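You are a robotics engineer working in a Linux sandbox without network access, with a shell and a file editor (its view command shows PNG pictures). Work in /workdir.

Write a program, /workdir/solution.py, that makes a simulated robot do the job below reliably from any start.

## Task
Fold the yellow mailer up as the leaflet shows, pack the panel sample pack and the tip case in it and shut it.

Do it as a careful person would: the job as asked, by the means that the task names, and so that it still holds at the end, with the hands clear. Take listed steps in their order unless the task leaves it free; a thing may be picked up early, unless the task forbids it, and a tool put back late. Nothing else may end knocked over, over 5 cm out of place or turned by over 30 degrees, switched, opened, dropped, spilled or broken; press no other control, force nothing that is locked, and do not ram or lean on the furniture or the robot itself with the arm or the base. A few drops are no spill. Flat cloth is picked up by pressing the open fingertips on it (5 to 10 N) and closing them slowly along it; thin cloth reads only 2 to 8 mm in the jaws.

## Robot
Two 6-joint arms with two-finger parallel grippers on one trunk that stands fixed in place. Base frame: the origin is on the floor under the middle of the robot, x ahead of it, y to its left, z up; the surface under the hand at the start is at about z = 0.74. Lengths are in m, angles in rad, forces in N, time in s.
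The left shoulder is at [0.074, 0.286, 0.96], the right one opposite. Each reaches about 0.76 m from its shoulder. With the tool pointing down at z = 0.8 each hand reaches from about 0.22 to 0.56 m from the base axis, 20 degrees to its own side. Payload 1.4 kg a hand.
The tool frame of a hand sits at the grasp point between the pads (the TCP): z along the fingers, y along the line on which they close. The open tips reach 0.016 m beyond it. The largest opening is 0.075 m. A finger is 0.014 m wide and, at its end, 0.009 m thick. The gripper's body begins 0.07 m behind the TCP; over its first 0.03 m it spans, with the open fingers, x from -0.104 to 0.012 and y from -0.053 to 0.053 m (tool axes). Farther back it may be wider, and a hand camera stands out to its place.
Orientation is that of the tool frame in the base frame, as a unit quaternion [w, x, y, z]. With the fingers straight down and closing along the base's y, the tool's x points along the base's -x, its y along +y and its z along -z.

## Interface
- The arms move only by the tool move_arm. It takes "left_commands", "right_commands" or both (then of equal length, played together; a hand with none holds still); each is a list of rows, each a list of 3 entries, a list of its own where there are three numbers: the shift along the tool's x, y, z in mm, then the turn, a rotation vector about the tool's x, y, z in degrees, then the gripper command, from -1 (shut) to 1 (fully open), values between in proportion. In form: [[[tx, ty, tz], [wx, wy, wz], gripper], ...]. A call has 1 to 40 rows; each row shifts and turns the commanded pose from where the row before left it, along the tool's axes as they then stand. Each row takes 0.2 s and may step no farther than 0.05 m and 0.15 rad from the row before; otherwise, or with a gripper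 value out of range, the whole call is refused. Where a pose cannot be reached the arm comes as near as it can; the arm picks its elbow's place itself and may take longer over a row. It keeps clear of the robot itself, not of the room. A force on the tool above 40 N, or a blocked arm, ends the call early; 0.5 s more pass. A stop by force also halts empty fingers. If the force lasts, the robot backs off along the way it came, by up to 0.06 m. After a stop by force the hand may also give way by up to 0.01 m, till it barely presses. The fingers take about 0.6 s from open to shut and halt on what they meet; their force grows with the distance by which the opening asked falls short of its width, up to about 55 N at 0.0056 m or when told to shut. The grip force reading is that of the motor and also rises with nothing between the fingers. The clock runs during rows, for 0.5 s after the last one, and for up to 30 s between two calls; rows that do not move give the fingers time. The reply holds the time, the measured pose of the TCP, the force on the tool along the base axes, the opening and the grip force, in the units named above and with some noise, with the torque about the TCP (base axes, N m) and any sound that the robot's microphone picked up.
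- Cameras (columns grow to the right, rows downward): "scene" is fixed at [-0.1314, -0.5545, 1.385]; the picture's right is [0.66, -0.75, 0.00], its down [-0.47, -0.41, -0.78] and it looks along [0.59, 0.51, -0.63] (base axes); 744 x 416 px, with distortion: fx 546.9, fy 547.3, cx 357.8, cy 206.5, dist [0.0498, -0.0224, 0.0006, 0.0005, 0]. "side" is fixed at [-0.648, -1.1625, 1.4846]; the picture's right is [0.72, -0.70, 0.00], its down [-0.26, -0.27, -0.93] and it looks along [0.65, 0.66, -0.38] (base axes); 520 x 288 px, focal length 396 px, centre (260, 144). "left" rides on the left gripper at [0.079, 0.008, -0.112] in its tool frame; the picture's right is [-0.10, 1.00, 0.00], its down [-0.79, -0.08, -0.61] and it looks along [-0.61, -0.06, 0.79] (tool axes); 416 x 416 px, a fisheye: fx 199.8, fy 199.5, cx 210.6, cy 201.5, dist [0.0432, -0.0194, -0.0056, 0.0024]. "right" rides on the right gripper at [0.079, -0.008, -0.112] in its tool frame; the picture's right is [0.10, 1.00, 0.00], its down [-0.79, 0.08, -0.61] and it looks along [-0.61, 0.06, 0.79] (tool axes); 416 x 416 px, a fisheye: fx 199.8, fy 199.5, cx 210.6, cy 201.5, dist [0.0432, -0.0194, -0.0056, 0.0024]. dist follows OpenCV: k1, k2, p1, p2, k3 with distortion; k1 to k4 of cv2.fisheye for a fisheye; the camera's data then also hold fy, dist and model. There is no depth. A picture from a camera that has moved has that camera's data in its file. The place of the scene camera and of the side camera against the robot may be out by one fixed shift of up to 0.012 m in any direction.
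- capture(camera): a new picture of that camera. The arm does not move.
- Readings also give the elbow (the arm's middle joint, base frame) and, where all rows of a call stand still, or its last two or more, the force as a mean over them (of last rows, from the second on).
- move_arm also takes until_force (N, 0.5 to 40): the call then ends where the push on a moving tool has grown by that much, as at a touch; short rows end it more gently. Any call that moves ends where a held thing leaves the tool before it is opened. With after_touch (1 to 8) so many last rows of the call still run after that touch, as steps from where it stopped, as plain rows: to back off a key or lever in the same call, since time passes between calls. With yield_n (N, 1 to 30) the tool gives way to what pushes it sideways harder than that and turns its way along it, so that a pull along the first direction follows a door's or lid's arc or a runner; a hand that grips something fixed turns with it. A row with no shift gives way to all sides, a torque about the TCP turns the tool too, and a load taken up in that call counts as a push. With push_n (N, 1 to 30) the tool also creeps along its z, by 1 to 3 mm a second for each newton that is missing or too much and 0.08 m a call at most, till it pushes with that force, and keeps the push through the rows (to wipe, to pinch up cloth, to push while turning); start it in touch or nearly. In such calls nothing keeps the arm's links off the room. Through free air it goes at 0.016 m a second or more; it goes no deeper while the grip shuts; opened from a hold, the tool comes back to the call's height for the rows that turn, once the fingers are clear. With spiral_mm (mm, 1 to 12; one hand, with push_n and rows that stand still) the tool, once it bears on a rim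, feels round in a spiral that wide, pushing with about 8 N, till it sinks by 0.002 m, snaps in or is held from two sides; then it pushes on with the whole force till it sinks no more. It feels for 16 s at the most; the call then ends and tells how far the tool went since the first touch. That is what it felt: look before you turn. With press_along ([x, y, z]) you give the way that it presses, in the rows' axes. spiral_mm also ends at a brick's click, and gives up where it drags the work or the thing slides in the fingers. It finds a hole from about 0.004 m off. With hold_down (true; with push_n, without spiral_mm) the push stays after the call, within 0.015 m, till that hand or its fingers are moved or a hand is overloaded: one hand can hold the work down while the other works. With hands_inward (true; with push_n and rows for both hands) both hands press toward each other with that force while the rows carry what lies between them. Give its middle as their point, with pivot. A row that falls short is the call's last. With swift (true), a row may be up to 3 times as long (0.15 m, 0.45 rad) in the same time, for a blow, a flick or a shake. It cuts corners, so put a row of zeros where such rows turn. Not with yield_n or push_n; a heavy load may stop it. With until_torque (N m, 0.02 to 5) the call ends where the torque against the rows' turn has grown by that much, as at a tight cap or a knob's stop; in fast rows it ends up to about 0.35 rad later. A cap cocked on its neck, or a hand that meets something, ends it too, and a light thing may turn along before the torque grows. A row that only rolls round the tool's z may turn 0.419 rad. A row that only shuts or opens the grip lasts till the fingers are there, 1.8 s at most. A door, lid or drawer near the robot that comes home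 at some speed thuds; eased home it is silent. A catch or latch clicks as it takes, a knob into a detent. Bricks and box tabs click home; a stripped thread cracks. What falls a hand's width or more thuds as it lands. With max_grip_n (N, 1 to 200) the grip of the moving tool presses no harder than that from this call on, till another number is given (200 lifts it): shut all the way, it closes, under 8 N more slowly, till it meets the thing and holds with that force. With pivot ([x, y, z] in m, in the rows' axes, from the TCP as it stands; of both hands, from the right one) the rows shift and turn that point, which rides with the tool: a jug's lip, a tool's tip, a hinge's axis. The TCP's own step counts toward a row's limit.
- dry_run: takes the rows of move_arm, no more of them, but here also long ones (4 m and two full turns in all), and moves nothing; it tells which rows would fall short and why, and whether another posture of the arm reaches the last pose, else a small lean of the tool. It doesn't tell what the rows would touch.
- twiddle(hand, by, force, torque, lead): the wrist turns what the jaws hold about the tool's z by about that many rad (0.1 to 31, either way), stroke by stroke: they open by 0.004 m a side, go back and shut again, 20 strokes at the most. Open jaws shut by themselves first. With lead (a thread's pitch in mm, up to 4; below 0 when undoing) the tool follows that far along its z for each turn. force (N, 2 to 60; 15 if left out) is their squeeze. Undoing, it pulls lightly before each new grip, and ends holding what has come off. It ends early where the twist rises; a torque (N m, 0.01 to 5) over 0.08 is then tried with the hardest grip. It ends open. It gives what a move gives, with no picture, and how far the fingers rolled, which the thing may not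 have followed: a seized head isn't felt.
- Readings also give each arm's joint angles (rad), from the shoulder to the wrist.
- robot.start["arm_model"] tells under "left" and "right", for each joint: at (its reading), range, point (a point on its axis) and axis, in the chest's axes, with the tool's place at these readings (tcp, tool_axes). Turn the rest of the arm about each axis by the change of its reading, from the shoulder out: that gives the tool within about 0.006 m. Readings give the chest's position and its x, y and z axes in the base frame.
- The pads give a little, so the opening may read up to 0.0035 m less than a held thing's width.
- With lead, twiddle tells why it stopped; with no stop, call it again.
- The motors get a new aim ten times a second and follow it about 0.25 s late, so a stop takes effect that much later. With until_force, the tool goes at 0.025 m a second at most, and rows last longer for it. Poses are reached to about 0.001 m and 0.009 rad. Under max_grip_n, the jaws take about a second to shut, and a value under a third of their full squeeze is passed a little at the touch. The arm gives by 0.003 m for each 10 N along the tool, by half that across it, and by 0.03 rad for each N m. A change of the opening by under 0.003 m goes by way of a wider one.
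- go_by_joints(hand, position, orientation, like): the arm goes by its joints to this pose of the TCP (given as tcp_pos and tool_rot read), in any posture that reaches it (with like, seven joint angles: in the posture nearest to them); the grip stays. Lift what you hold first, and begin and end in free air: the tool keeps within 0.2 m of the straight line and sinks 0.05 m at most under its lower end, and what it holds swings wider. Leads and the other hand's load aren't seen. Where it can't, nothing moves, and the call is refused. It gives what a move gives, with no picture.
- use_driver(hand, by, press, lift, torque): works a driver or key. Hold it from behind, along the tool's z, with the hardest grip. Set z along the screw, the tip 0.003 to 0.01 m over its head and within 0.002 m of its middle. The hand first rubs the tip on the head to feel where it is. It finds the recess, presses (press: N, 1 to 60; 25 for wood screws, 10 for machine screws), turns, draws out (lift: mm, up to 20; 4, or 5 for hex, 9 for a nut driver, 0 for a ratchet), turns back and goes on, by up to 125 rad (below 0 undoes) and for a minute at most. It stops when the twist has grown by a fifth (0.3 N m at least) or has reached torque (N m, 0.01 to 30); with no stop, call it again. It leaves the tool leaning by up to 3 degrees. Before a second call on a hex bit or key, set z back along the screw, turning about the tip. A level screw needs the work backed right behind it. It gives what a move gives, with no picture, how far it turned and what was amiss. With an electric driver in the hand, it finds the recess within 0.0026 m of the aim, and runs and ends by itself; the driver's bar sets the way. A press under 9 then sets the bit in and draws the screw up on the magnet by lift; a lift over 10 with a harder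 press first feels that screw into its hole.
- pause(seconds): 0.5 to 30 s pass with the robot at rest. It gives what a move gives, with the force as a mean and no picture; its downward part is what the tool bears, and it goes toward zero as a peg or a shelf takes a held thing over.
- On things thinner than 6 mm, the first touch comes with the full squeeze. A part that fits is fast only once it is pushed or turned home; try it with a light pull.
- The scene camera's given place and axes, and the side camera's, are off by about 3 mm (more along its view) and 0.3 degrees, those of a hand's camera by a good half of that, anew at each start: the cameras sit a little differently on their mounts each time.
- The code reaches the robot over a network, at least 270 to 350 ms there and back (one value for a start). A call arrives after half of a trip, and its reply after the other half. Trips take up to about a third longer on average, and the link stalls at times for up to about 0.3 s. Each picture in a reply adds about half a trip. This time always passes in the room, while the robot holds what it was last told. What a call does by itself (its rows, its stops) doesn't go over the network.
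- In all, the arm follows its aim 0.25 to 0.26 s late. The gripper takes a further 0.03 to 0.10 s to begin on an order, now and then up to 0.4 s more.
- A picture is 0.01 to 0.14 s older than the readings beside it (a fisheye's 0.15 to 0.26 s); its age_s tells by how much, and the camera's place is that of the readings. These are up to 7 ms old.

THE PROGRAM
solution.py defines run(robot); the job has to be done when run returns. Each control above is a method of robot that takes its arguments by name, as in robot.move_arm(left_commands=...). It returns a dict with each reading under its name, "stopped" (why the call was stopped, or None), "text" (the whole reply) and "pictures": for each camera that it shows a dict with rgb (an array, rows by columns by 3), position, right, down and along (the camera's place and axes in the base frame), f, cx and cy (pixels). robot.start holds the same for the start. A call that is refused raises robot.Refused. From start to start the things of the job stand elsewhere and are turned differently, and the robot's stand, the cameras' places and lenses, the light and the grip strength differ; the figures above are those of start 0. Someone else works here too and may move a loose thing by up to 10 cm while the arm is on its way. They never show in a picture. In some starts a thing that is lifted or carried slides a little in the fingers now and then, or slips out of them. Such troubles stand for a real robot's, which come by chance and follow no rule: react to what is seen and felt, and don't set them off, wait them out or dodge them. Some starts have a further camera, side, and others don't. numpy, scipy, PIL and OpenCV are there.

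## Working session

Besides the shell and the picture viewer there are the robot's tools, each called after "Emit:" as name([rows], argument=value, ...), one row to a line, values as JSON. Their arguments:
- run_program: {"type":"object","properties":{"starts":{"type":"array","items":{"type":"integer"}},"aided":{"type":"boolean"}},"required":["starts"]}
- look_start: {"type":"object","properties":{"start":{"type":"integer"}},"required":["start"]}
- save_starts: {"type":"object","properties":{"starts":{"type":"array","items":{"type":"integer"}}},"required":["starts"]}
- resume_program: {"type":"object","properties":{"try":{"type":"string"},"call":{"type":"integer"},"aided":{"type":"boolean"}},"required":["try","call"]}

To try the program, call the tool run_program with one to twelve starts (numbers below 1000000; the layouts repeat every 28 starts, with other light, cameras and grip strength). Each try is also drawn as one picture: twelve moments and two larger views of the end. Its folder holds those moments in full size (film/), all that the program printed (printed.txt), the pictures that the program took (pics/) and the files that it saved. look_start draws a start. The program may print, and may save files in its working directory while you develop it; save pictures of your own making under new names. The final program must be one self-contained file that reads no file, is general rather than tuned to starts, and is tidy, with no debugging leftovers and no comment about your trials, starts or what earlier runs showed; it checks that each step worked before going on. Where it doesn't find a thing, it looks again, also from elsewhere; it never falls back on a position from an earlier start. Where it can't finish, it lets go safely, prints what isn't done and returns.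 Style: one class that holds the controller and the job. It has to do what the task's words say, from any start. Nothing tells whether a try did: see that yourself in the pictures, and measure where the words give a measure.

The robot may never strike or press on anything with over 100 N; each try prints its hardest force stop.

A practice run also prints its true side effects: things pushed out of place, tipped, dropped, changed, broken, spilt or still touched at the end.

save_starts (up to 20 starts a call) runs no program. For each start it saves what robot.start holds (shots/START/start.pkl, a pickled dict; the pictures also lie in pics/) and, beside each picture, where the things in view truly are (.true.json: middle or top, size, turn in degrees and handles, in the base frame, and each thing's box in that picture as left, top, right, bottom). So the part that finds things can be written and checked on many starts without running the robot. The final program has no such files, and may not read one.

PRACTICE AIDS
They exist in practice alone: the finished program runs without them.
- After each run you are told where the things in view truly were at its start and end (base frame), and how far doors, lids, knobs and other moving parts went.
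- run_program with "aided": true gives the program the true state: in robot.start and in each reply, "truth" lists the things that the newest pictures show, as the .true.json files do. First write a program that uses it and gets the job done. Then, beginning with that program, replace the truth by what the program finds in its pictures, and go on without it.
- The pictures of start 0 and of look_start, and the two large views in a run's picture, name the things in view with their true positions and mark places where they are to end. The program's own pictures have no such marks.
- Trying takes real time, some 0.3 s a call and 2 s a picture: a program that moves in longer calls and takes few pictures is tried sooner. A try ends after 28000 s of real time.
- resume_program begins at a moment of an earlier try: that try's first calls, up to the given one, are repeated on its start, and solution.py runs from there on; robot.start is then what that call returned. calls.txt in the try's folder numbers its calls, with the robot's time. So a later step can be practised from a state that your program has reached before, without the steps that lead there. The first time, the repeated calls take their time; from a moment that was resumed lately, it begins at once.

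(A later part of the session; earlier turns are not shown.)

```bash
cd /workdir && ls && wc -l src/*.py && cat src/a_head.py src/b_kin.py src/c_card.py
```

```text
__pycache__
cal.pkl
cal1.py
cal2.py
cal3.py
cal4.py
cal6.pkl
cal_033_start18.pkl
cal_033_start9.pkl
cam.py
chk.py
d1.py
d2.py
d3.py
d4.py
d5.py
d6.py
d7.py
design.py
dev.py
e1.py
flat.py
g3.py
geo.py
guard.py
guard2.py
hand.py
handv.py
hx.py
job.py
last.sh
lib0.py
m1.py
m2.py
m3.py
m4.py
m5.py
m6.py
mask1.py
mk.sh
mont.py
mv.py
old_close.txt
ov.py
pics
r1.py
r2.py
r3.py
runs
shots
solution.py
src
start0
sv.py
t1.py
t2.py
t3.py
t4.py
t5.py
t6.py
tmpl.py
tmpl2.py
v
  174 src/a_head.py
  105 src/b_kin.py
   77 src/c_card.py
  186 src/d_cam.py
   90 src/e_move.py
  211 src/e_plan.py
  471 src/f_fold.py
    7 src/z_tail.py
 1321 total
"""Fold a roll-end mailer, pack two items in it and shut it, with two arms.

Lengths are in mm and angles in degrees unless a name says otherwise. The box frame sits
on the table under the middle of the mailer's floor, x to its right, y toward its lid.
The right hand works on the side x > 0 and the left hand on the side x < 0.
"""
import re
import time

import cv2
import numpy as np
from scipy import ndimage
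from scipy.spatial.transform import Rotation

HAND = {-1: "left", 1: "right"}
END = {-1: "-", 1: "+"}
JOINTS = [0, 1, 3, 4, 5, 6]
UP = np.array([0.0, 0.0, 1.0])
TIP = 16.0
CARD = 2.7
TABLE_GUESS = 740.0
MAP_CORNER, MAP_STEP, MAP_SIZE = np.array([0.0, -750.0]), 5.0, (190, 290)
ITEMS = {"tip case": (104, 26, 17), "sample pack": (66, 44, 18)}


def mirrored(half):
    return half + [(-x, y) for x, y in half[::-1]]


# Panels of the flat blank: parent, direction away from the crease, place of the crease
# along that direction, outline. A name that ends in + or - tells the side of the box.
PANELS = {
    "floor": (None, (0, 0), 0, mirrored([(88.2, -54), (88.2, 54)])),
    "front": ("floor", (0, -1), 54, mirrored([(4, -102.5), (9, -106), (11, -112.4), (85, -112.4), (85, -54)])),
    "back": ("floor", (0, 1), 54, mirrored([(85, 54), (85, 113.1)])),
    "lid": ("back", (0, 1), 113.1, mirrored([(77, 113.1), (77, 217.6)])),
    "tuck": ("lid", (0, 1), 217.6,
             mirrored([(72, 217.6), (72, 251), (70.5, 259), (66.2, 265.4), (60, 269.7), (52, 271.2)])),
}
EAR = [(85, 56.8), (131, 57), (134, 60), (134, 96.5), (110, 109.5), (85, 111)]
for _sign, _end in ((1, "+"), (-1, "-")):
    for _name, _parent, _crease, _outline in (
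            ("front ear", "front", 85, [(x, -y) for x, y in EAR]),
            ("back ear", "back", 85, EAR),
            ("outer", "floor", 88.2, [(88.2, -55.3), (147.2, -55.3), (147.2, 55.3), (88.2, 55.3)]),
            ("top", "outer" + _end, 147.2, [(147.2, -51), (154.2, -51), (154.2, 51), (147.2, 51)]),
            ("inner", "top" + _end, 154.2,
             [(154.2, -51), (211, -48), (211, -38), (214, -36), (214, -20), (211, -18),
              (211, 18), (214, 20), (214, 36), (211, 38), (211, 48), (154.2, 51)]),
            ("wing", "lid", 77, [(77, 115.5), (95, 122.5), (105, 131), (115, 143), (126.3, 160),
                                 (126.3, 194.5), (77, 211.8)])):
        PANELS[_name + _end] = (_parent, (_sign, 0), _crease, [(_sign * x, y) for x, y in _outline])
INDEX = {name: i for i, name in enumerate(PANELS)}

# The hands' most demanding poses in each step, for work on the side x > 0: the working (1) or
# the other (-1) hand, its fingertips in the box frame, its facing and its lean.
STEPS = {
    "book": [(1, (50, -76, 24), 0, (0, 0)), (1, (50, 143, 80), 0, (0, 12)), (1, (50, -5, 108), 0, (0, -20)),
             (-1, (-60, 95, 5), 180, (-38, 8)), (-1, (-130, 100, 110), 180, (-30, 0))],
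    "front": [(1, (55, -112, 32), 0, (30, 0)), (1, (55, -10, 20), 0, (30, 0)), (-1, (-62, 22, 5), 180, (-30, -8))],
    "ears": [(1, (165, 75, 20), -90, (43, -15)), (1, (160, 20, 28), 0, (43, -20)), (1, (55, 35, 18), 0, (43, -20)),
             (1, (165, -66, 20), 0, (43, -12)), (1, (60, -30, 20), 0, (43, 14)), (-1, (-38, -56, 24), 180, (-27, -6))],
    "roll": [(1, (225, -8, 12), -90, (40, -33)), (1, (64, -8, 76), -90, (35, -33)), (1, (75, -8, 17), -90, (0, -33)),
             (-1, (-85, 22, 30), -90, (0, -44)), (-1, (-85, -8, 35), -90, (0, -33))],
    "pack": [(1, (4, 28, 8), 0, (10, -18)), (1, (4, -13, 22), 0, (10, 0)), (1, (4, 0, 100), 0, (25, -18))],
    "wing": [(1, (150, 70, 105), 0, (55, 0)), (1, (54, 25, 105), 0, (55, 0)), (-1, (-85, -8, 35), -90, (0, -33))],
    "tuck": [(1, (120, 85, 185), -90, (15, -35)), (1, (20, 20, 150), -90, (15, -35)), (-1, (-64, 62, 111), 180, (-66, 0)),
             (-1, (-150, 62, 135), 180, (-66, 0)), (1, (85, -8, 35), -90, (0, -33))],
    "shut": [(1, (0, 50, 205), 0, (25, 0)), (1, (0, 30, 150), 0, (25, -35)), (1, (0, -50, 60), 0, (25, -20))],
}

# Layout of the estimated state: per arm, its joints' offsets, sags and gains and the errors
# of its foot and of its camera's mount; the error of the picture in hand; the box's x, y, z
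# and yaw; the angle of every crease.
ARM = {-1: slice(0, 30), 1: slice(30, 60)}
SHOT = slice(60, 66)
BOX = slice(66, 70)
FOLD = 70
ARM_SPREAD = ([.01, .015, .015, .035, .03, .04] + [1e-4, .0015, .004, .01, .006, 1e-4] + [.005, .005, .008, .012, .005, .002]
              + [9, 4, 4] + [.012] * 3 + [1.5] * 3 + [.003] * 3)
SHOT_SPREAD = [.6] * 3 + [.004] * 3


def turn(vector):
    """Rotation matrix of a rotation vector in radians."""
    angle = np.linalg.norm(vector)
    if angle < 1e-12:
        return np.eye(3)
    x, y, z = np.asarray(vector) / angle
    k = np.array([[0, -z, y], [z, 0, -x], [-y, x, 0]])
    return np.eye(3) + np.sin(angle) * k + (1 - np.cos(angle)) * k @ k


def turn_vector(rotation):
    return Rotation.from_matrix(rotation).as_rotvec()


def frame(rotation=np.eye(3), place=(0, 0, 0)):
    pose = np.eye(4)
    pose[:3, :3], pose[:3, 3] = rotation, place
    return pose


def inverse(pose):
    return frame(pose[:3, :3].T, -pose[:3, :3].T @ pose[:3, 3])


def apply(pose, points):
    """Points moved by a pose, or by each of an array of poses."""
    points = np.asarray(points, float)
    shift = pose[..., None, :3, 3] if pose.ndim > 2 and points.ndim > 1 else pose[..., :3, 3]
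    return points @ np.swapaxes(pose[..., :3, :3], -1, -2) + shift


def raised(pose, height):
    return frame(place=UP * height) @ pose


def planar(x, y, z, yaw):
    """Level pose, or an array of them."""
    x, y, z, yaw = np.broadcast_arrays(x, y, z, np.radians(yaw))
    cos, sin, zero = np.cos(yaw), np.sin(yaw), np.zeros(yaw.shape)
    entries = [cos, -sin, zero, x, sin, cos, zero, y, zero, zero, zero + 1, z, zero, zero, zero, zero + 1]
    return np.stack(entries, -1).reshape(*yaw.shape, 4, 4)


def lattice(*axes):
    return np.stack(np.meshgrid(*axes, indexing="ij"), -1)


def blend(a, b, share):
    rotation = a[:3, :3] @ turn(share * turn_vector(a[:3, :3].T @ b[:3, :3]))
    return frame(rotation, a[:3, 3] + share * (b[:3, 3] - a[:3, 3]))


def polar(angle):
    return np.array([np.cos(np.radians(angle)), np.sin(np.radians(angle))])


def wrap(angle):
    return (angle + 180) % 360 - 180


def tool(tip, facing, lean=(0, 0), across=0.0):
    """Pose of a hand that points down, with its fingertips at `tip`.

    `facing` is the heading of the side that carries the camera, `lean` tips the wrist toward
    (x, y) by that many degrees, and `across` moves the point meant along the jaws' line.
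    """
    rotation = turn(np.cross(UP, np.radians([*lean, 0]))) @ turn(UP * np.radians(facing)) @ np.diag([1., -1, -1])
    return frame(rotation, np.asarray(tip, float) - rotation @ (0, across, TIP))


class Unfinished(Exception):
    """Raised where the job cannot go on."""


class MailerJob:
    def __init__(self, robot):
        self.robot = robot
        self.reading = robot.start
        self.arms = {side: self.read_arm(robot.start["arm_model"][name]) for side, name in HAND.items()}
        self.command = {side: self.forward(side, self.joints(side)) for side in HAND}
        self.opening = {side: 75.0 for side in HAND}
        self.lead = {side: np.zeros(3) for side in HAND}
        self.mounts = {side: [] for side in HAND}
        self.state = np.zeros(FOLD + len(PANELS))
        self.state[BOX] = 350, 0, TABLE_GUESS, -90
        spread = ARM_SPREAD * 2 + SHOT_SPREAD + [100, 100, 8, 50] + [.3] * len(PANELS)
        self.cov = np.diag(np.square(spread))
        self.walls, self.items, self.table_colour = [], {}, {}
        self.clutter = self.support = np.full(MAP_SIZE[::-1], 300.0)
        self.build_card_model()
        self.setup()

    # ------------------------------------------------------------------ kinematics

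    def read_arm(self, model):
        chest = frame(np.array(self.reading["chest axes"]).T, np.array(self.reading["chest position"]) * 1000)
        axes = np.array(model["axis"])[JOINTS] @ chest[:3, :3].T
        hand = frame(Rotation.from_matrix(np.array(model["tool_axes"]).T).as_matrix(), np.array(model["tcp"]) * 1000)
        return {"zero": np.array(model["at"])[JOINTS], "range": np.array(model["range"])[JOINTS],
                "points": apply(chest, np.array(model["point"])[JOINTS] * 1000),
                "axes": axes / np.linalg.norm(axes, axis=1)[:, None], "hand": chest @ hand}

    def linkage(self, side, poses):
        """For any number of poses: the angles between the arm's links, and the places of its elbow and wrist."""
        arm = self.arms[side]
        foot, shoulder, elbow, knuckle, cross, flange = arm["points"]
        wrist = flange + arm["axes"][5] * ((cross - flange) @ arm["axes"][5])
        upper, fore, last = (np.linalg.norm(v) for v in (elbow - shoulder, knuckle - elbow, wrist - knuckle))
        wrist = poses[..., :3, :3] @ apply(inverse(arm["hand"]), wrist) + poses[..., :3, 3]
        heading = np.arctan2(wrist[..., 1] - foot[1], wrist[..., 0] - foot[0])
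        out = np.stack([np.cos(heading), np.sin(heading), 0 * heading], -1)
        left, pointing = np.cross(UP, out), poses[..., :3, 2]
        pitch = np.arctan2((pointing * out).sum(-1), -pointing[..., 2]) - np.pi / 2
        shoulder = foot + out * np.linalg.norm((shoulder - foot)[:2]) + UP * (shoulder - foot)[2]
        far = ((wrist - shoulder) * out).sum(-1) - last * np.cos(pitch)
        high = (wrist - shoulder)[..., 2] - last * np.sin(pitch)
        span = np.hypot(far, high)
        bend = np.arccos(np.clip((span ** 2 - upper ** 2 - fore ** 2) / (2 * upper * fore), -1, 1))
        rise = np.arctan2(high, far) + np.arctan2(fore * np.sin(bend), upper + fore * np.cos(bend))
        back = np.cross(left, pointing)
        roll = np.arctan2(-(poses[..., :3, 1] * back).sum(-1), (poses[..., :3, 0] * back).sum(-1))
        angles = [heading, rise, bend, pitch - rise + bend, np.arcsin((pointing * left).sum(-1)), roll]
        elbow = shoulder + upper * (out * np.cos(rise)[..., None] + UP * np.sin(rise)[..., None])
        return np.stack(angles, -1), elbow, wrist

    def postures(self, side, poses):
        """Joint angles for any number of poses, whether or not they are within the joints' ranges."""
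        arm = self.arms[side]
        if "signs" not in arm:
            arm["angles"] = self.linkage(side, arm["hand"])[0]
            nudged = np.array([self.forward(side, arm["zero"] + .02 * step) for step in np.eye(6)])
            arm["signs"] = np.sign(np.diag(self.linkage(side, nudged)[0] - arm["angles"]))
        return arm["zero"] + arm["signs"] * (self.linkage(side, poses)[0] - arm["angles"])

    def joints(self, side):
        return np.array(self.reading[HAND[side] + "_joint angles"])[JOINTS]

    def chain(self, side, joints):
        """Pose of the TCP, and the points and axes of the joints."""
        arm, pose, points, axes = self.arms[side], np.eye(4), [], []
        for point, axis, angle in zip(arm["points"], arm["axes"], joints - arm["zero"]):
            points.append(pose[:3, :3] @ point + pose[:3, 3])
            axes.append(pose[:3, :3] @ axis)
            rotation = turn(axis * angle)
            pose = pose @ frame(rotation, point - rotation @ point)
        return pose @ arm["hand"], np.array(points), np.array(axes)

    def forward(self, side, joints):
        return self.chain(side, joints)[0]

    def solve(self, side, goal, joints, margin=0.03):
        """Joint angles nearest to a pose, and by how much (about mm) they miss it."""
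        low, high = self.arms[side]["range"].T
        miss = np.inf
        for _ in range(40):
            pose, points, axes = self.chain(side, joints)
            error = np.r_[goal[:3, 3] - pose[:3, 3], 200 * turn_vector(goal[:3, :3] @ pose[:3, :3].T)]
            before, miss = miss, np.linalg.norm(error)
            if miss < 0.02 or abs(before - miss) < 0.01:
                break
            jacobian = np.vstack([np.cross(axes, pose[:3, 3] - points).T, 200 * axes.T])
            step = np.linalg.solve(jacobian.T @ jacobian + 30 * np.eye(6), jacobian.T @ error)
            joints = np.clip(joints + step * min(1, 0.4 / np.abs(step).max()), low + margin, high - margin)
        return joints, miss

    def weight_torques(self, side, joints):
        pose, points, axes = self.chain(side, joints)
        middles = [(points[1] + points[2]) / 2, (points[2] + points[3]) / 2, (points[3] + points[4]) / 2,
                   points[5], apply(pose, (-44, 0, -90))]
        torques = np.zeros(6)
        for link, (mass, middle) in enumerate(zip((1.5, 1.0, .45, .4, .6), middles), 2):
            lever = (middle - points[:link]) / 1000
            torques[:link] -= 9.8 * mass * (axes[:link, 0] * lever[:, 1] - axes[:link, 1] * lever[:, 0])
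        return torques

    def arm_errors(self, side, joints, torques, state):
        """By how much the joints truly stand beyond their readings, and how the arm's foot is displaced."""
        errors, foot = state[ARM[side]], self.arms[side]["points"][0]
        tilt = turn(errors[21:24])
        return (errors[:6] + errors[6:12] * torques + errors[12:18] * (joints - (.6 * side, .9, 1.4, 1, 1.57, 0)),
                frame(tilt, foot + errors[18:21] - tilt @ foot))

    def corrected(self, side, joints, torques, state):
        beyond, foot = self.arm_errors(side, joints, torques, state)
        return foot @ self.forward(side, joints + beyond)

    def true_pose(self, side):
        joints = self.joints(side)
        return self.corrected(side, joints, self.weight_torques(side, joints), self.state)

    def box(self, state=None):
        return planar(*(self.state if state is None else state)[BOX])

    def where(self, side, across=0.0):
        """Place of the fingertips in the box frame."""
        return apply(inverse(self.box()) @ self.true_pose(side), (0, across, TIP))

    # ------------------------------------------------------------------ model of the card

    def build_card_model(self):
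        """A map of the blank's panels, samples along their edges and samples of their faces."""
        self.panel_map = np.full((800, 900), -1, np.int16)
        for i, (_, _, _, outline) in enumerate(PANELS.values()):
            cv2.fillPoly(self.panel_map, [np.int32(np.round((np.array(outline) + (225, 120)) * 2))], i)
        outlines = [(i, panel[3]) for i, panel in enumerate(PANELS.values())]
        owners, points, normals = [], [], []
        for i, outline in outlines:
            corners = np.array(outline, float)
            spin = np.sign(cv2.contourArea(corners.astype("f4"), True))
            for a, b in zip(corners, np.roll(corners, -1, 0)):
                length = np.linalg.norm(b - a)
                count = int(length / 6 + .3)
                for k in range(count):
                    owners.append(i)
                    points.append([*(a + (b - a) * (k + .5) / count), CARD / 2])
                    normals.append([spin * (b - a)[1] / length, -spin * (b - a)[0] / length, 0])
        cut = list(self.panel_at(np.array(points) + np.array(normals)) < 0)
        for x, outward in ((79.3, 1), (83.7, -1), (-79.3, -1), (-83.7, 1)):
            for y in (-35, -29, -23, 23, 29, 35):
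                owners.append(0)
                points.append([x, y, CARD / 2])
                normals.append([outward, 0, 0])
                cut.append(True)
        self.edge_owner, self.edge_point = np.array(owners), np.array(points)
        self.edge_normal, self.edge_cut = np.array(normals, float), np.array(cut)
        self.edge_slot = (self.edge_owner == 0) & self.edge_cut & (np.abs(self.edge_point[:, 1]) < 40)
        grid = np.array([(x, y, CARD / 2) for x in np.arange(-204, 205, 17) for y in np.arange(-106, 270, 17)])
        self.face_point = grid[self.panel_at(grid) >= 0]
        self.face_owner = self.panel_at(self.face_point)

    def panel_at(self, flat):
        column, row = np.int32(np.round((np.clip(flat[..., :2], (-224, -119), (224, 279)) + (225, 120)) * 2)).T
        return self.panel_map[row, column].T

    def panel_frames(self, state):
        """For each panel, the map from the flat blank to the box frame."""
        frames = [np.eye(4)]
        for (parent, way, crease, _), angle in zip(list(PANELS.values())[1:], state[FOLD + 1:]):
            rotation = turn(np.radians(angle) * np.array([way[1], -way[0], 0]))
            pivot = np.array([way[0] * crease, way[1] * crease, CARD / 2])
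            frames.append(frames[INDEX[parent]] @ frame(rotation, pivot - rotation @ pivot))
        return np.array(frames)

    @staticmethod
    def folded(frames, owners, flat):
        return np.einsum("nij,nj->ni", frames[owners, :3, :3], flat) + frames[owners, :3, 3]

    def first_hit(self, frames, eye, points, skip):
        """Share of the way from the eye to each point at which the sight line meets card."""
        rotations = frames[:, :3, :3]
        eyes = np.einsum("pji,pj->pi", rotations, eye - frames[:, :3, 3])
        rays = np.einsum("pji,nj->pni", rotations, points - eye)
        share = (CARD / 2 - eyes[:, None, 2]) / (rays[..., 2] + 1e-9)
        panels = np.arange(len(frames))[:, None]
        meets = (self.panel_at(eyes[:, None] + share[..., None] * rays) == panels) & (share > 0) & (panels != skip)
        return np.where(meets, share, np.inf).min(0)

    def angle(self, name):
        return self.state[FOLD + INDEX[name]]

    def loosen(self, index, spread, value=None):
        """Forget how well one entry of the state is known, and perhaps set it."""
        if value is not None:
            self.state[index] = value
            self.cov[index], self.cov[:, index] = 0, 0
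        self.cov[index, index] += spread ** 2

    def expect(self, name, angle, spread):
        self.loosen(FOLD + INDEX[name], spread, angle)

    def box_may_have_moved(self, shift, yaw):
        for offset, spread in ((0, shift), (1, shift), (3, yaw)):
            self.loosen(BOX.start + offset, spread)
```

```bash
cd /workdir && cat src/d_cam.py src/e_move.py
```

```text
    # ------------------------------------------------------------------ pictures

    def snap(self, side):
        return self.make_shot(side, self.robot.capture(camera=HAND[side])["pictures"][HAND[side]])

    def make_shot(self, side, picture):
        """A hand camera's picture with all that is needed to measure in it."""
        joints = self.joints(side)
        axes = Rotation.from_matrix(np.c_[picture["right"], picture["down"], picture["along"]]).as_matrix()
        self.mounts[side].append(inverse(self.forward(side, joints)) @ frame(axes, np.array(picture["position"]) * 1000))
        rgb = picture["rgb"].astype("f4")
        shot = {"side": side, "joints": joints, "torques": self.weight_torques(side, joints), "rgb": rgb,
                "lens": picture, "mount": self.mount(side), "error": np.zeros(6)}
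        shot["hidden"] = self.robot_mask(shot)
        chroma = np.minimum(rgb[..., 0], rgb[..., 1]) - rgb[..., 2]
        shot["card"] = (chroma > .3 * rgb.max(2) + 6) & (rgb[..., 0] > rgb[..., 1])
        shot["yellow"] = cv2.GaussianBlur(chroma, (0, 0), .6) / (np.median(chroma[shot["card"]]) if shot["card"].any() else 100)
        return shot

    def mount(self, side):
        mounts = np.array(self.mounts[side])
        return frame(Rotation.from_matrix(mounts[:, :3, :3]).mean().as_matrix(), mounts[:, :3, 3].mean(0))

    def camera(self, shot, state=None, error=None):
        """True pose of a picture's camera in the base frame."""
        state = self.state if state is None else state
        side = shot["side"]
        hand = self.corrected(side, shot["joints"], shot["torques"], state)
        error = state[ARM[side]][24:] + (shot["error"] if error is None else error)
        return hand @ shot["mount"] @ frame(turn(error[3:]), error[:3])

    @staticmethod
    def project(shot, points):
        """Pixels of points given in the camera's frame."""
        lens = shot["lens"]
        radius = np.hypot(points[..., 0], points[..., 1]) + 1e-9
        theta = np.minimum(np.arctan2(radius, points[..., 2]), 1.35)
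        scale = theta * np.polyval([*lens["dist"][::-1], 1], theta ** 2) / radius
        return points[..., :2] * scale[..., None] * (lens["f"], lens["fy"]) + (lens["cx"], lens["cy"])

    @staticmethod
    def lookup(image, pixels):
        column = np.clip(np.rint(pixels[..., 0]), 0, image.shape[1] - 1).astype(int)
        return image[np.clip(np.rint(pixels[..., 1]), 0, image.shape[0] - 1).astype(int), column]

    @staticmethod
    def hand_parts(side, opening):
        """Corners of the convex parts of a hand, in its tool frame."""
        def slabs(*levels):
            return np.array([(x, y, z) for xs, ys, z in levels for x in xs for y in ys], float)
        parts = []
        for sign in (1, -1):
            near, mid, far = (sign * (opening / 2 + np.array([0, t])) for t in (5, 17, 23))
            parts.append(slabs(((-7, 6), near, TIP), ((-45, 10), mid, -35)))
            parts.append(slabs(((-45, 10), mid, -35), ((-85, 12), far, -68)))
        parts.append(slabs(((-104, 12), (-53, 53), -70), ((-104, 12), (-53, 53), -100)))
        parts.append(slabs(((-76, -12), (-32, 32), -100), ((-76, -12), (-32, 32), -215)))
        lens = (-8 * side - 14, -8 * side + 14)
        parts.append(slabs(((-20, 96), lens, -105), ((-20, 96), lens, -138)))
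        return parts

    def robot_mask(self, shot):
        """Pixels that show the robot's hands or lie outside the lens's circle."""
        side, (rows, columns) = shot["side"], shot["rgb"].shape[:2]
        mask = np.ones((rows, columns), "u1")
        cv2.circle(mask, (columns // 2, rows // 2), int(.54 * rows), 0, -1)
        cv2.rectangle(mask, (0, 0), (columns - 1, rows - 1), 1, 3)
        width = {s: self.reading[HAND[s] + "_gripper_width"] * 1000 for s in HAND}
        parts = [apply(inverse(shot["mount"]), part) for part in self.hand_parts(side, width[side])[:6]]
        view, points = inverse(self.camera(shot)), self.chain(-side, self.joints(-side))[1]
        parts += [apply(view @ self.true_pose(-side), part) for part in self.hand_parts(-side, width[-side])]
        ball = np.vstack([np.eye(3), -np.eye(3)]) * 48
        parts += [apply(view, np.vstack([points[k] + ball, points[k + 1] + ball])) for k in (1, 2, 3, 4)]
        parts += [apply(view, lattice((-90, 170), (y, y + 110), (790, 848)).reshape(-1, 3)) for y in range(-440, 440, 110)]
        for part in parts:
            dense = np.vstack([(part[:, None] * t + part[None] * (1 - t)).reshape(-1, 3) for t in (0, .25, .5)])
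            dense = dense[dense[:, 2] > .2 * np.linalg.norm(dense, axis=1)]
            if len(dense):
                cv2.fillConvexPoly(mask, cv2.convexHull(np.int32(self.project(shot, dense))), 1)
        return cv2.dilate(mask, np.ones((5, 5), "u1")) > 0

    # ------------------------------------------------------------------ fitting the card to pictures

    def seen_edges(self, shot, state, error=None):
        """The edge samples that a picture should show: panels, flat places, pixels, outward normals."""
        view = inverse(self.camera(shot, state, error)) @ self.box(state)
        eye, frames, owners = inverse(view)[:3, 3], self.panel_frames(state), self.edge_owner
        rotations = frames[owners, :3, :3]
        sight = eye - self.folded(frames, owners, self.edge_point)
        distance = np.linalg.norm(sight, axis=1)
        sight = np.einsum("nji,nj->ni", rotations, sight / distance[:, None])
        flat = self.edge_point + np.sign(sight[:, 2:]) * UP * CARD / 2
        points = self.folded(frames, owners, flat)
        outward = np.einsum("nij,nj->ni", rotations, self.edge_normal)
        along = np.cross(rotations[:, :, 2], outward)
        pixels = self.project(shot, apply(view, points))
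        tangent = self.project(shot, apply(view, points + .1 * along)) - pixels
        normal = np.c_[-tangent[:, 1], tangent[:, 0]] / (np.linalg.norm(tangent, axis=1)[:, None] + 1e-9)
        normal *= np.sign(((self.project(shot, apply(view, points + .1 * outward)) - pixels) * normal).sum(1))[:, None]
        covered = self.first_hit(frames, eye, points - outward, owners) < 1
        backed = np.isfinite(self.first_hit(frames, eye, points + 3 * outward, owners))
        dark_rim = self.edge_cut & ((self.edge_normal * sight).sum(1) * CARD * shot["lens"]["f"] / distance > .8)
        good = ~covered & (~backed | dark_rim | self.edge_slot) & (np.abs(sight[:, 2]) > .13)
        good &= ~self.lookup(shot["hidden"], pixels) & (points[:, 2] > -1)
        return owners[good], flat[good], pixels[good], normal[good]

    def edge_strength(self, shot, pixels, normals, reach):
        """Offsets along the normals, and how sharply the yellow ends at each of them."""
        offsets = np.arange(-reach - 1, reach + 1.01, .5)
        line = (pixels[:, None] + offsets[None, :, None] * normals[:, None]).astype("f4")
        yellow = cv2.remap(shot["yellow"], line[..., 0], line[..., 1], cv2.INTER_LINEAR)
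        drop = (yellow[:, :-4] - yellow[:, 4:]) * (yellow[:, :-4] > .35)
        return offsets[2:-2], np.where(self.lookup(shot["hidden"], line[:, 2:-2]), 0, drop)

    def silhouette(self, shot, state):
        """Points of the box frame that should look like card (+1) and points that should not (-1)."""
        frames, eye = self.panel_frames(state), (inverse(self.box(state)) @ self.camera(shot, state))[:3, 3]
        owners, points, normals = self.edge_owner[::3], self.edge_point[::3], self.edge_normal[::3]
        beside = self.folded(frames, owners, points + 7 * normals)
        bare = np.isinf(self.first_hit(frames, eye, beside, -1)) & (beside[:, 2] > -1)
        within = np.vstack([self.folded(frames, owners, points - 6 * normals)[bare],
                            self.folded(frames, self.face_owner[::3], self.face_point[::3])])
        return np.vstack([within, beside[bare]]), np.r_[np.ones(len(within)), -np.ones(bare.sum())]

    def search(self, shot, shift, yaw):
        """The state with the box where its outline fits a picture best, and a score of that fit."""
        points, signs = self.silhouette(shot, self.state)
        evidence = cv2.GaussianBlur(np.where(shot["hidden"], 0, 2 * shot["card"] - 1).astype("f4"), (0, 0), 1.5)
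        view, state = inverse(self.camera(shot)), self.state.copy()
        shifts, yaws = (size * np.arange(-(reach // size), reach // size + 1) for reach, size in ((shift, 24), (yaw, 10)))
        score = lambda places: self.lookup(evidence, self.project(shot, apply(view @ planar(*places.T), points))) @ signs
        state[BOX], best = self.refine(score, state[BOX] + lattice(shifts, shifts, 0, yaws).reshape(-1, 4), np.array([24.0, 24, 0, 10]))
        return state, best / len(points)

    @staticmethod
    def refine(score, places, step):
        """From a coarse grid of places (x, y, z, yaw), close in on the one that scores best."""
        for _ in range(6):
            scores = np.concatenate([score(part) for part in np.array_split(places, len(places) // 2000 + 1)])
            best, step = places[np.argsort(-scores)[:12]], step / 2
            places = best[:, None] + step * lattice((-1, 0, 1), (-1, 0, 1), 0, (-1, 0, 1)).reshape(-1, 4)
            places = np.unique(places.reshape(-1, 4), axis=0)
        return best[0], scores.max()

    def fit(self, shot, start=None):
        """Update the state from the card's edges in a picture. Gives the share of edges found."""
        for index, spread in zip(range(SHOT.start, SHOT.stop), SHOT_SPREAD):
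            self.loosen(index, spread, 0)
        free = np.r_[ARM[shot["side"]], SHOT, BOX, FOLD + 1:len(self.state)]
        spreads, prior = np.sqrt(np.diag(self.cov)), np.linalg.inv(self.cov)
        state, information, found = (self.state if start is None else start).copy(), prior, 0.0
        state[SHOT] = 0
        for widest in (20, 14, 10, 7, 5, 3, 3):
            owners, flat, pixels, normals = self.seen_edges(shot, state, state[SHOT])
            if len(owners) < 12:
                return 0.0
            jacobian = np.zeros((len(owners), len(state)))
            points = self.folded(self.panel_frames(state), owners, flat)
            view = inverse(self.camera(shot, state, state[SHOT])) @ self.box(state)
            for index in free:
                nudged, step = state.copy(), 1e-3 * spreads[index]
                nudged[index] += step
                if index > FOLD:
                    moved = apply(view, self.folded(self.panel_frames(nudged), owners, flat))
                else:
                    moved = apply(inverse(self.camera(shot, nudged, nudged[SHOT])) @ self.box(nudged), points)
                jacobian[:, index] = ((self.project(shot, moved) - pixels) * normals).sum(1) / step
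            reach = np.clip(2 + 3 * np.sqrt(((jacobian @ self.cov) * jacobian).sum(1)), 3, widest)
            offsets, drop = self.edge_strength(shot, pixels, normals, widest)
            weighted = np.minimum(drop, .3 + .3 * drop) * np.maximum(1 - .6 * (offsets / reach[:, None]) ** 2, 0)
            weighted[np.abs(offsets) > reach[:, None]] = 0
            best = np.clip(weighted.argmax(1), 2, len(offsets) - 3)[:, None] + np.arange(-2, 3)
            near = np.maximum(np.take_along_axis(drop, best, 1), 0) ** 3 + 1e-9
            miss, strong = (near * offsets[best]).sum(1) / near.sum(1), weighted.max(1) > .1
            change = np.zeros(len(state))
            for _ in range(5):
                weights = strong / (1 + ((miss - jacobian @ change) / np.maximum(.7, reach / 4)) ** 2) / 1.5 ** 2
                information = prior + (jacobian.T * weights) @ jacobian
                change = np.linalg.solve(information, jacobian.T @ (weights * miss) + prior @ (self.state - state))
            state += change
            found = np.mean(strong & (np.abs(miss - jacobian @ change) < 1.2))
        if found > .5:
            cov = np.linalg.inv(information)
            self.state, self.cov, shot["error"] = state, (cov + cov.T) / 2, state[SHOT].copy()
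        return found

    # ------------------------------------------------------------------ moving

    def at(self, tip, facing, lean=(0, 0), across=0.0):
        """A hand's pose in the base frame, from its pose at the box."""
        return self.box() @ tool(tip, facing, lean, across)

    def posture(self, side, goal, margin=0.03):
        return self.solve(side, goal, self.postures(side, goal), margin)

    def aim(self, side, goal):
        """The pose to command so that the hand truly comes to the goal."""
        joints = self.posture(side, goal, -.05)[0]
        command = goal
        for _ in range(2):
            actual = self.corrected(side, joints, self.weight_torques(side, joints), self.state)
            command = self.forward(side, joints) @ inverse(actual) @ goal
            joints = self.solve(side, command, joints, -.05)[0]
        return command

    def rebase(self, side):
        """Take the measured pose for the commanded one; right only while the hand is free."""
        self.command[side] = self.forward(side, self.joints(side))

    def play(self, paths, **options):
        """Run lists of (commanded pose, opening), one a hand. Gives why it stopped early, or None."""
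        length = max(len(path) for path in paths.values())
        paths = {side: path + path[-1:] * (length - len(path)) for side, path in paths.items()}
        for first in range(0, length, 40):
            rows = {}
            for side, path in paths.items():
                rows[HAND[side] + "_commands"] = []
                for pose, self.opening[side] in path[first:first + 40]:
                    step, self.command[side] = inverse(self.command[side]) @ pose, pose
                    rows[HAND[side] + "_commands"].append([
                        step[:3, 3].tolist(), np.degrees(turn_vector(step[:3, :3])).tolist(),
                        float(np.clip(self.opening[side] / 37.5 - 1, -1, 1))])
            self.reading = self.robot.move_arm(**rows, **options)
            trouble = self.reading["stopped"] or next((k for k in self.reading if "out of reach" in k), None)
            if trouble:
                for side in paths:
                    self.rebase(side)
                return trouble
        return None

    def line(self, side, goals, step=10.0, opening=None):
        """Rows through the goals in straight lines. A goal may come with an opening of its own."""
        path, pose, width = [], self.command[side], self.opening[side] if opening is None else opening
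        for goal in goals:
            goal, wanted = goal if isinstance(goal, tuple) else (goal, width)
            target = self.aim(side, goal)
            change = inverse(pose) @ target
            count = max(1, int(np.ceil(max(np.linalg.norm(change[:3, 3]) / step,
                                           np.linalg.norm(turn_vector(change[:3, :3])) / .11))))
            path += [(blend(pose, target, k / count), width + (wanted - width) * k / count) for k in range(1, count + 1)]
            pose, width = target, wanted
        return path

    def move(self, side, *goals, step=10.0, opening=None, **options):
        return self.play({side: self.line(side, goals, step, opening)}, **options)

    def sweep(self, side, goals, opening=None):
        """Rows through the goals by the joints, for long moves in free air."""
        path, joints = [], self.joints(side)
        self.rebase(side)
        for goal in goals:
            target, start = self.posture(side, self.aim(side, goal))[0], joints
            for count in range(1, 80):
                poses = [self.forward(side, start + (target - start) * k / count) for k in range(count + 1)]
                steps = [inverse(a) @ b for a, b in zip(poses, poses[1:])]
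                if all(np.linalg.norm(s[:3, 3]) < 36 and np.trace(s[:3, :3]) > 1 + 2 * np.cos(.13) for s in steps):
                    break
            path += [(pose, self.opening[side] if opening is None else opening) for pose in poses[1:] + poses[-1:]]
            joints = target
        return path

    def travel(self, side, *goals, opening=None):
        return self.play({side: self.sweep(side, goals, opening)})

    def settle(self, side, goal, tolerance=1.0):
        """In free air, correct what the soft joints have left over."""
        for _ in range(3):
            self.rebase(side)
            if np.linalg.norm(apply(self.true_pose(side), (0, 0, TIP)) - apply(goal, (0, 0, TIP))) < tolerance:
                break
            self.move(side, goal)
        self.rebase(side)

    def wait(self, seconds):
        self.reading = self.robot.pause(seconds=seconds)
```

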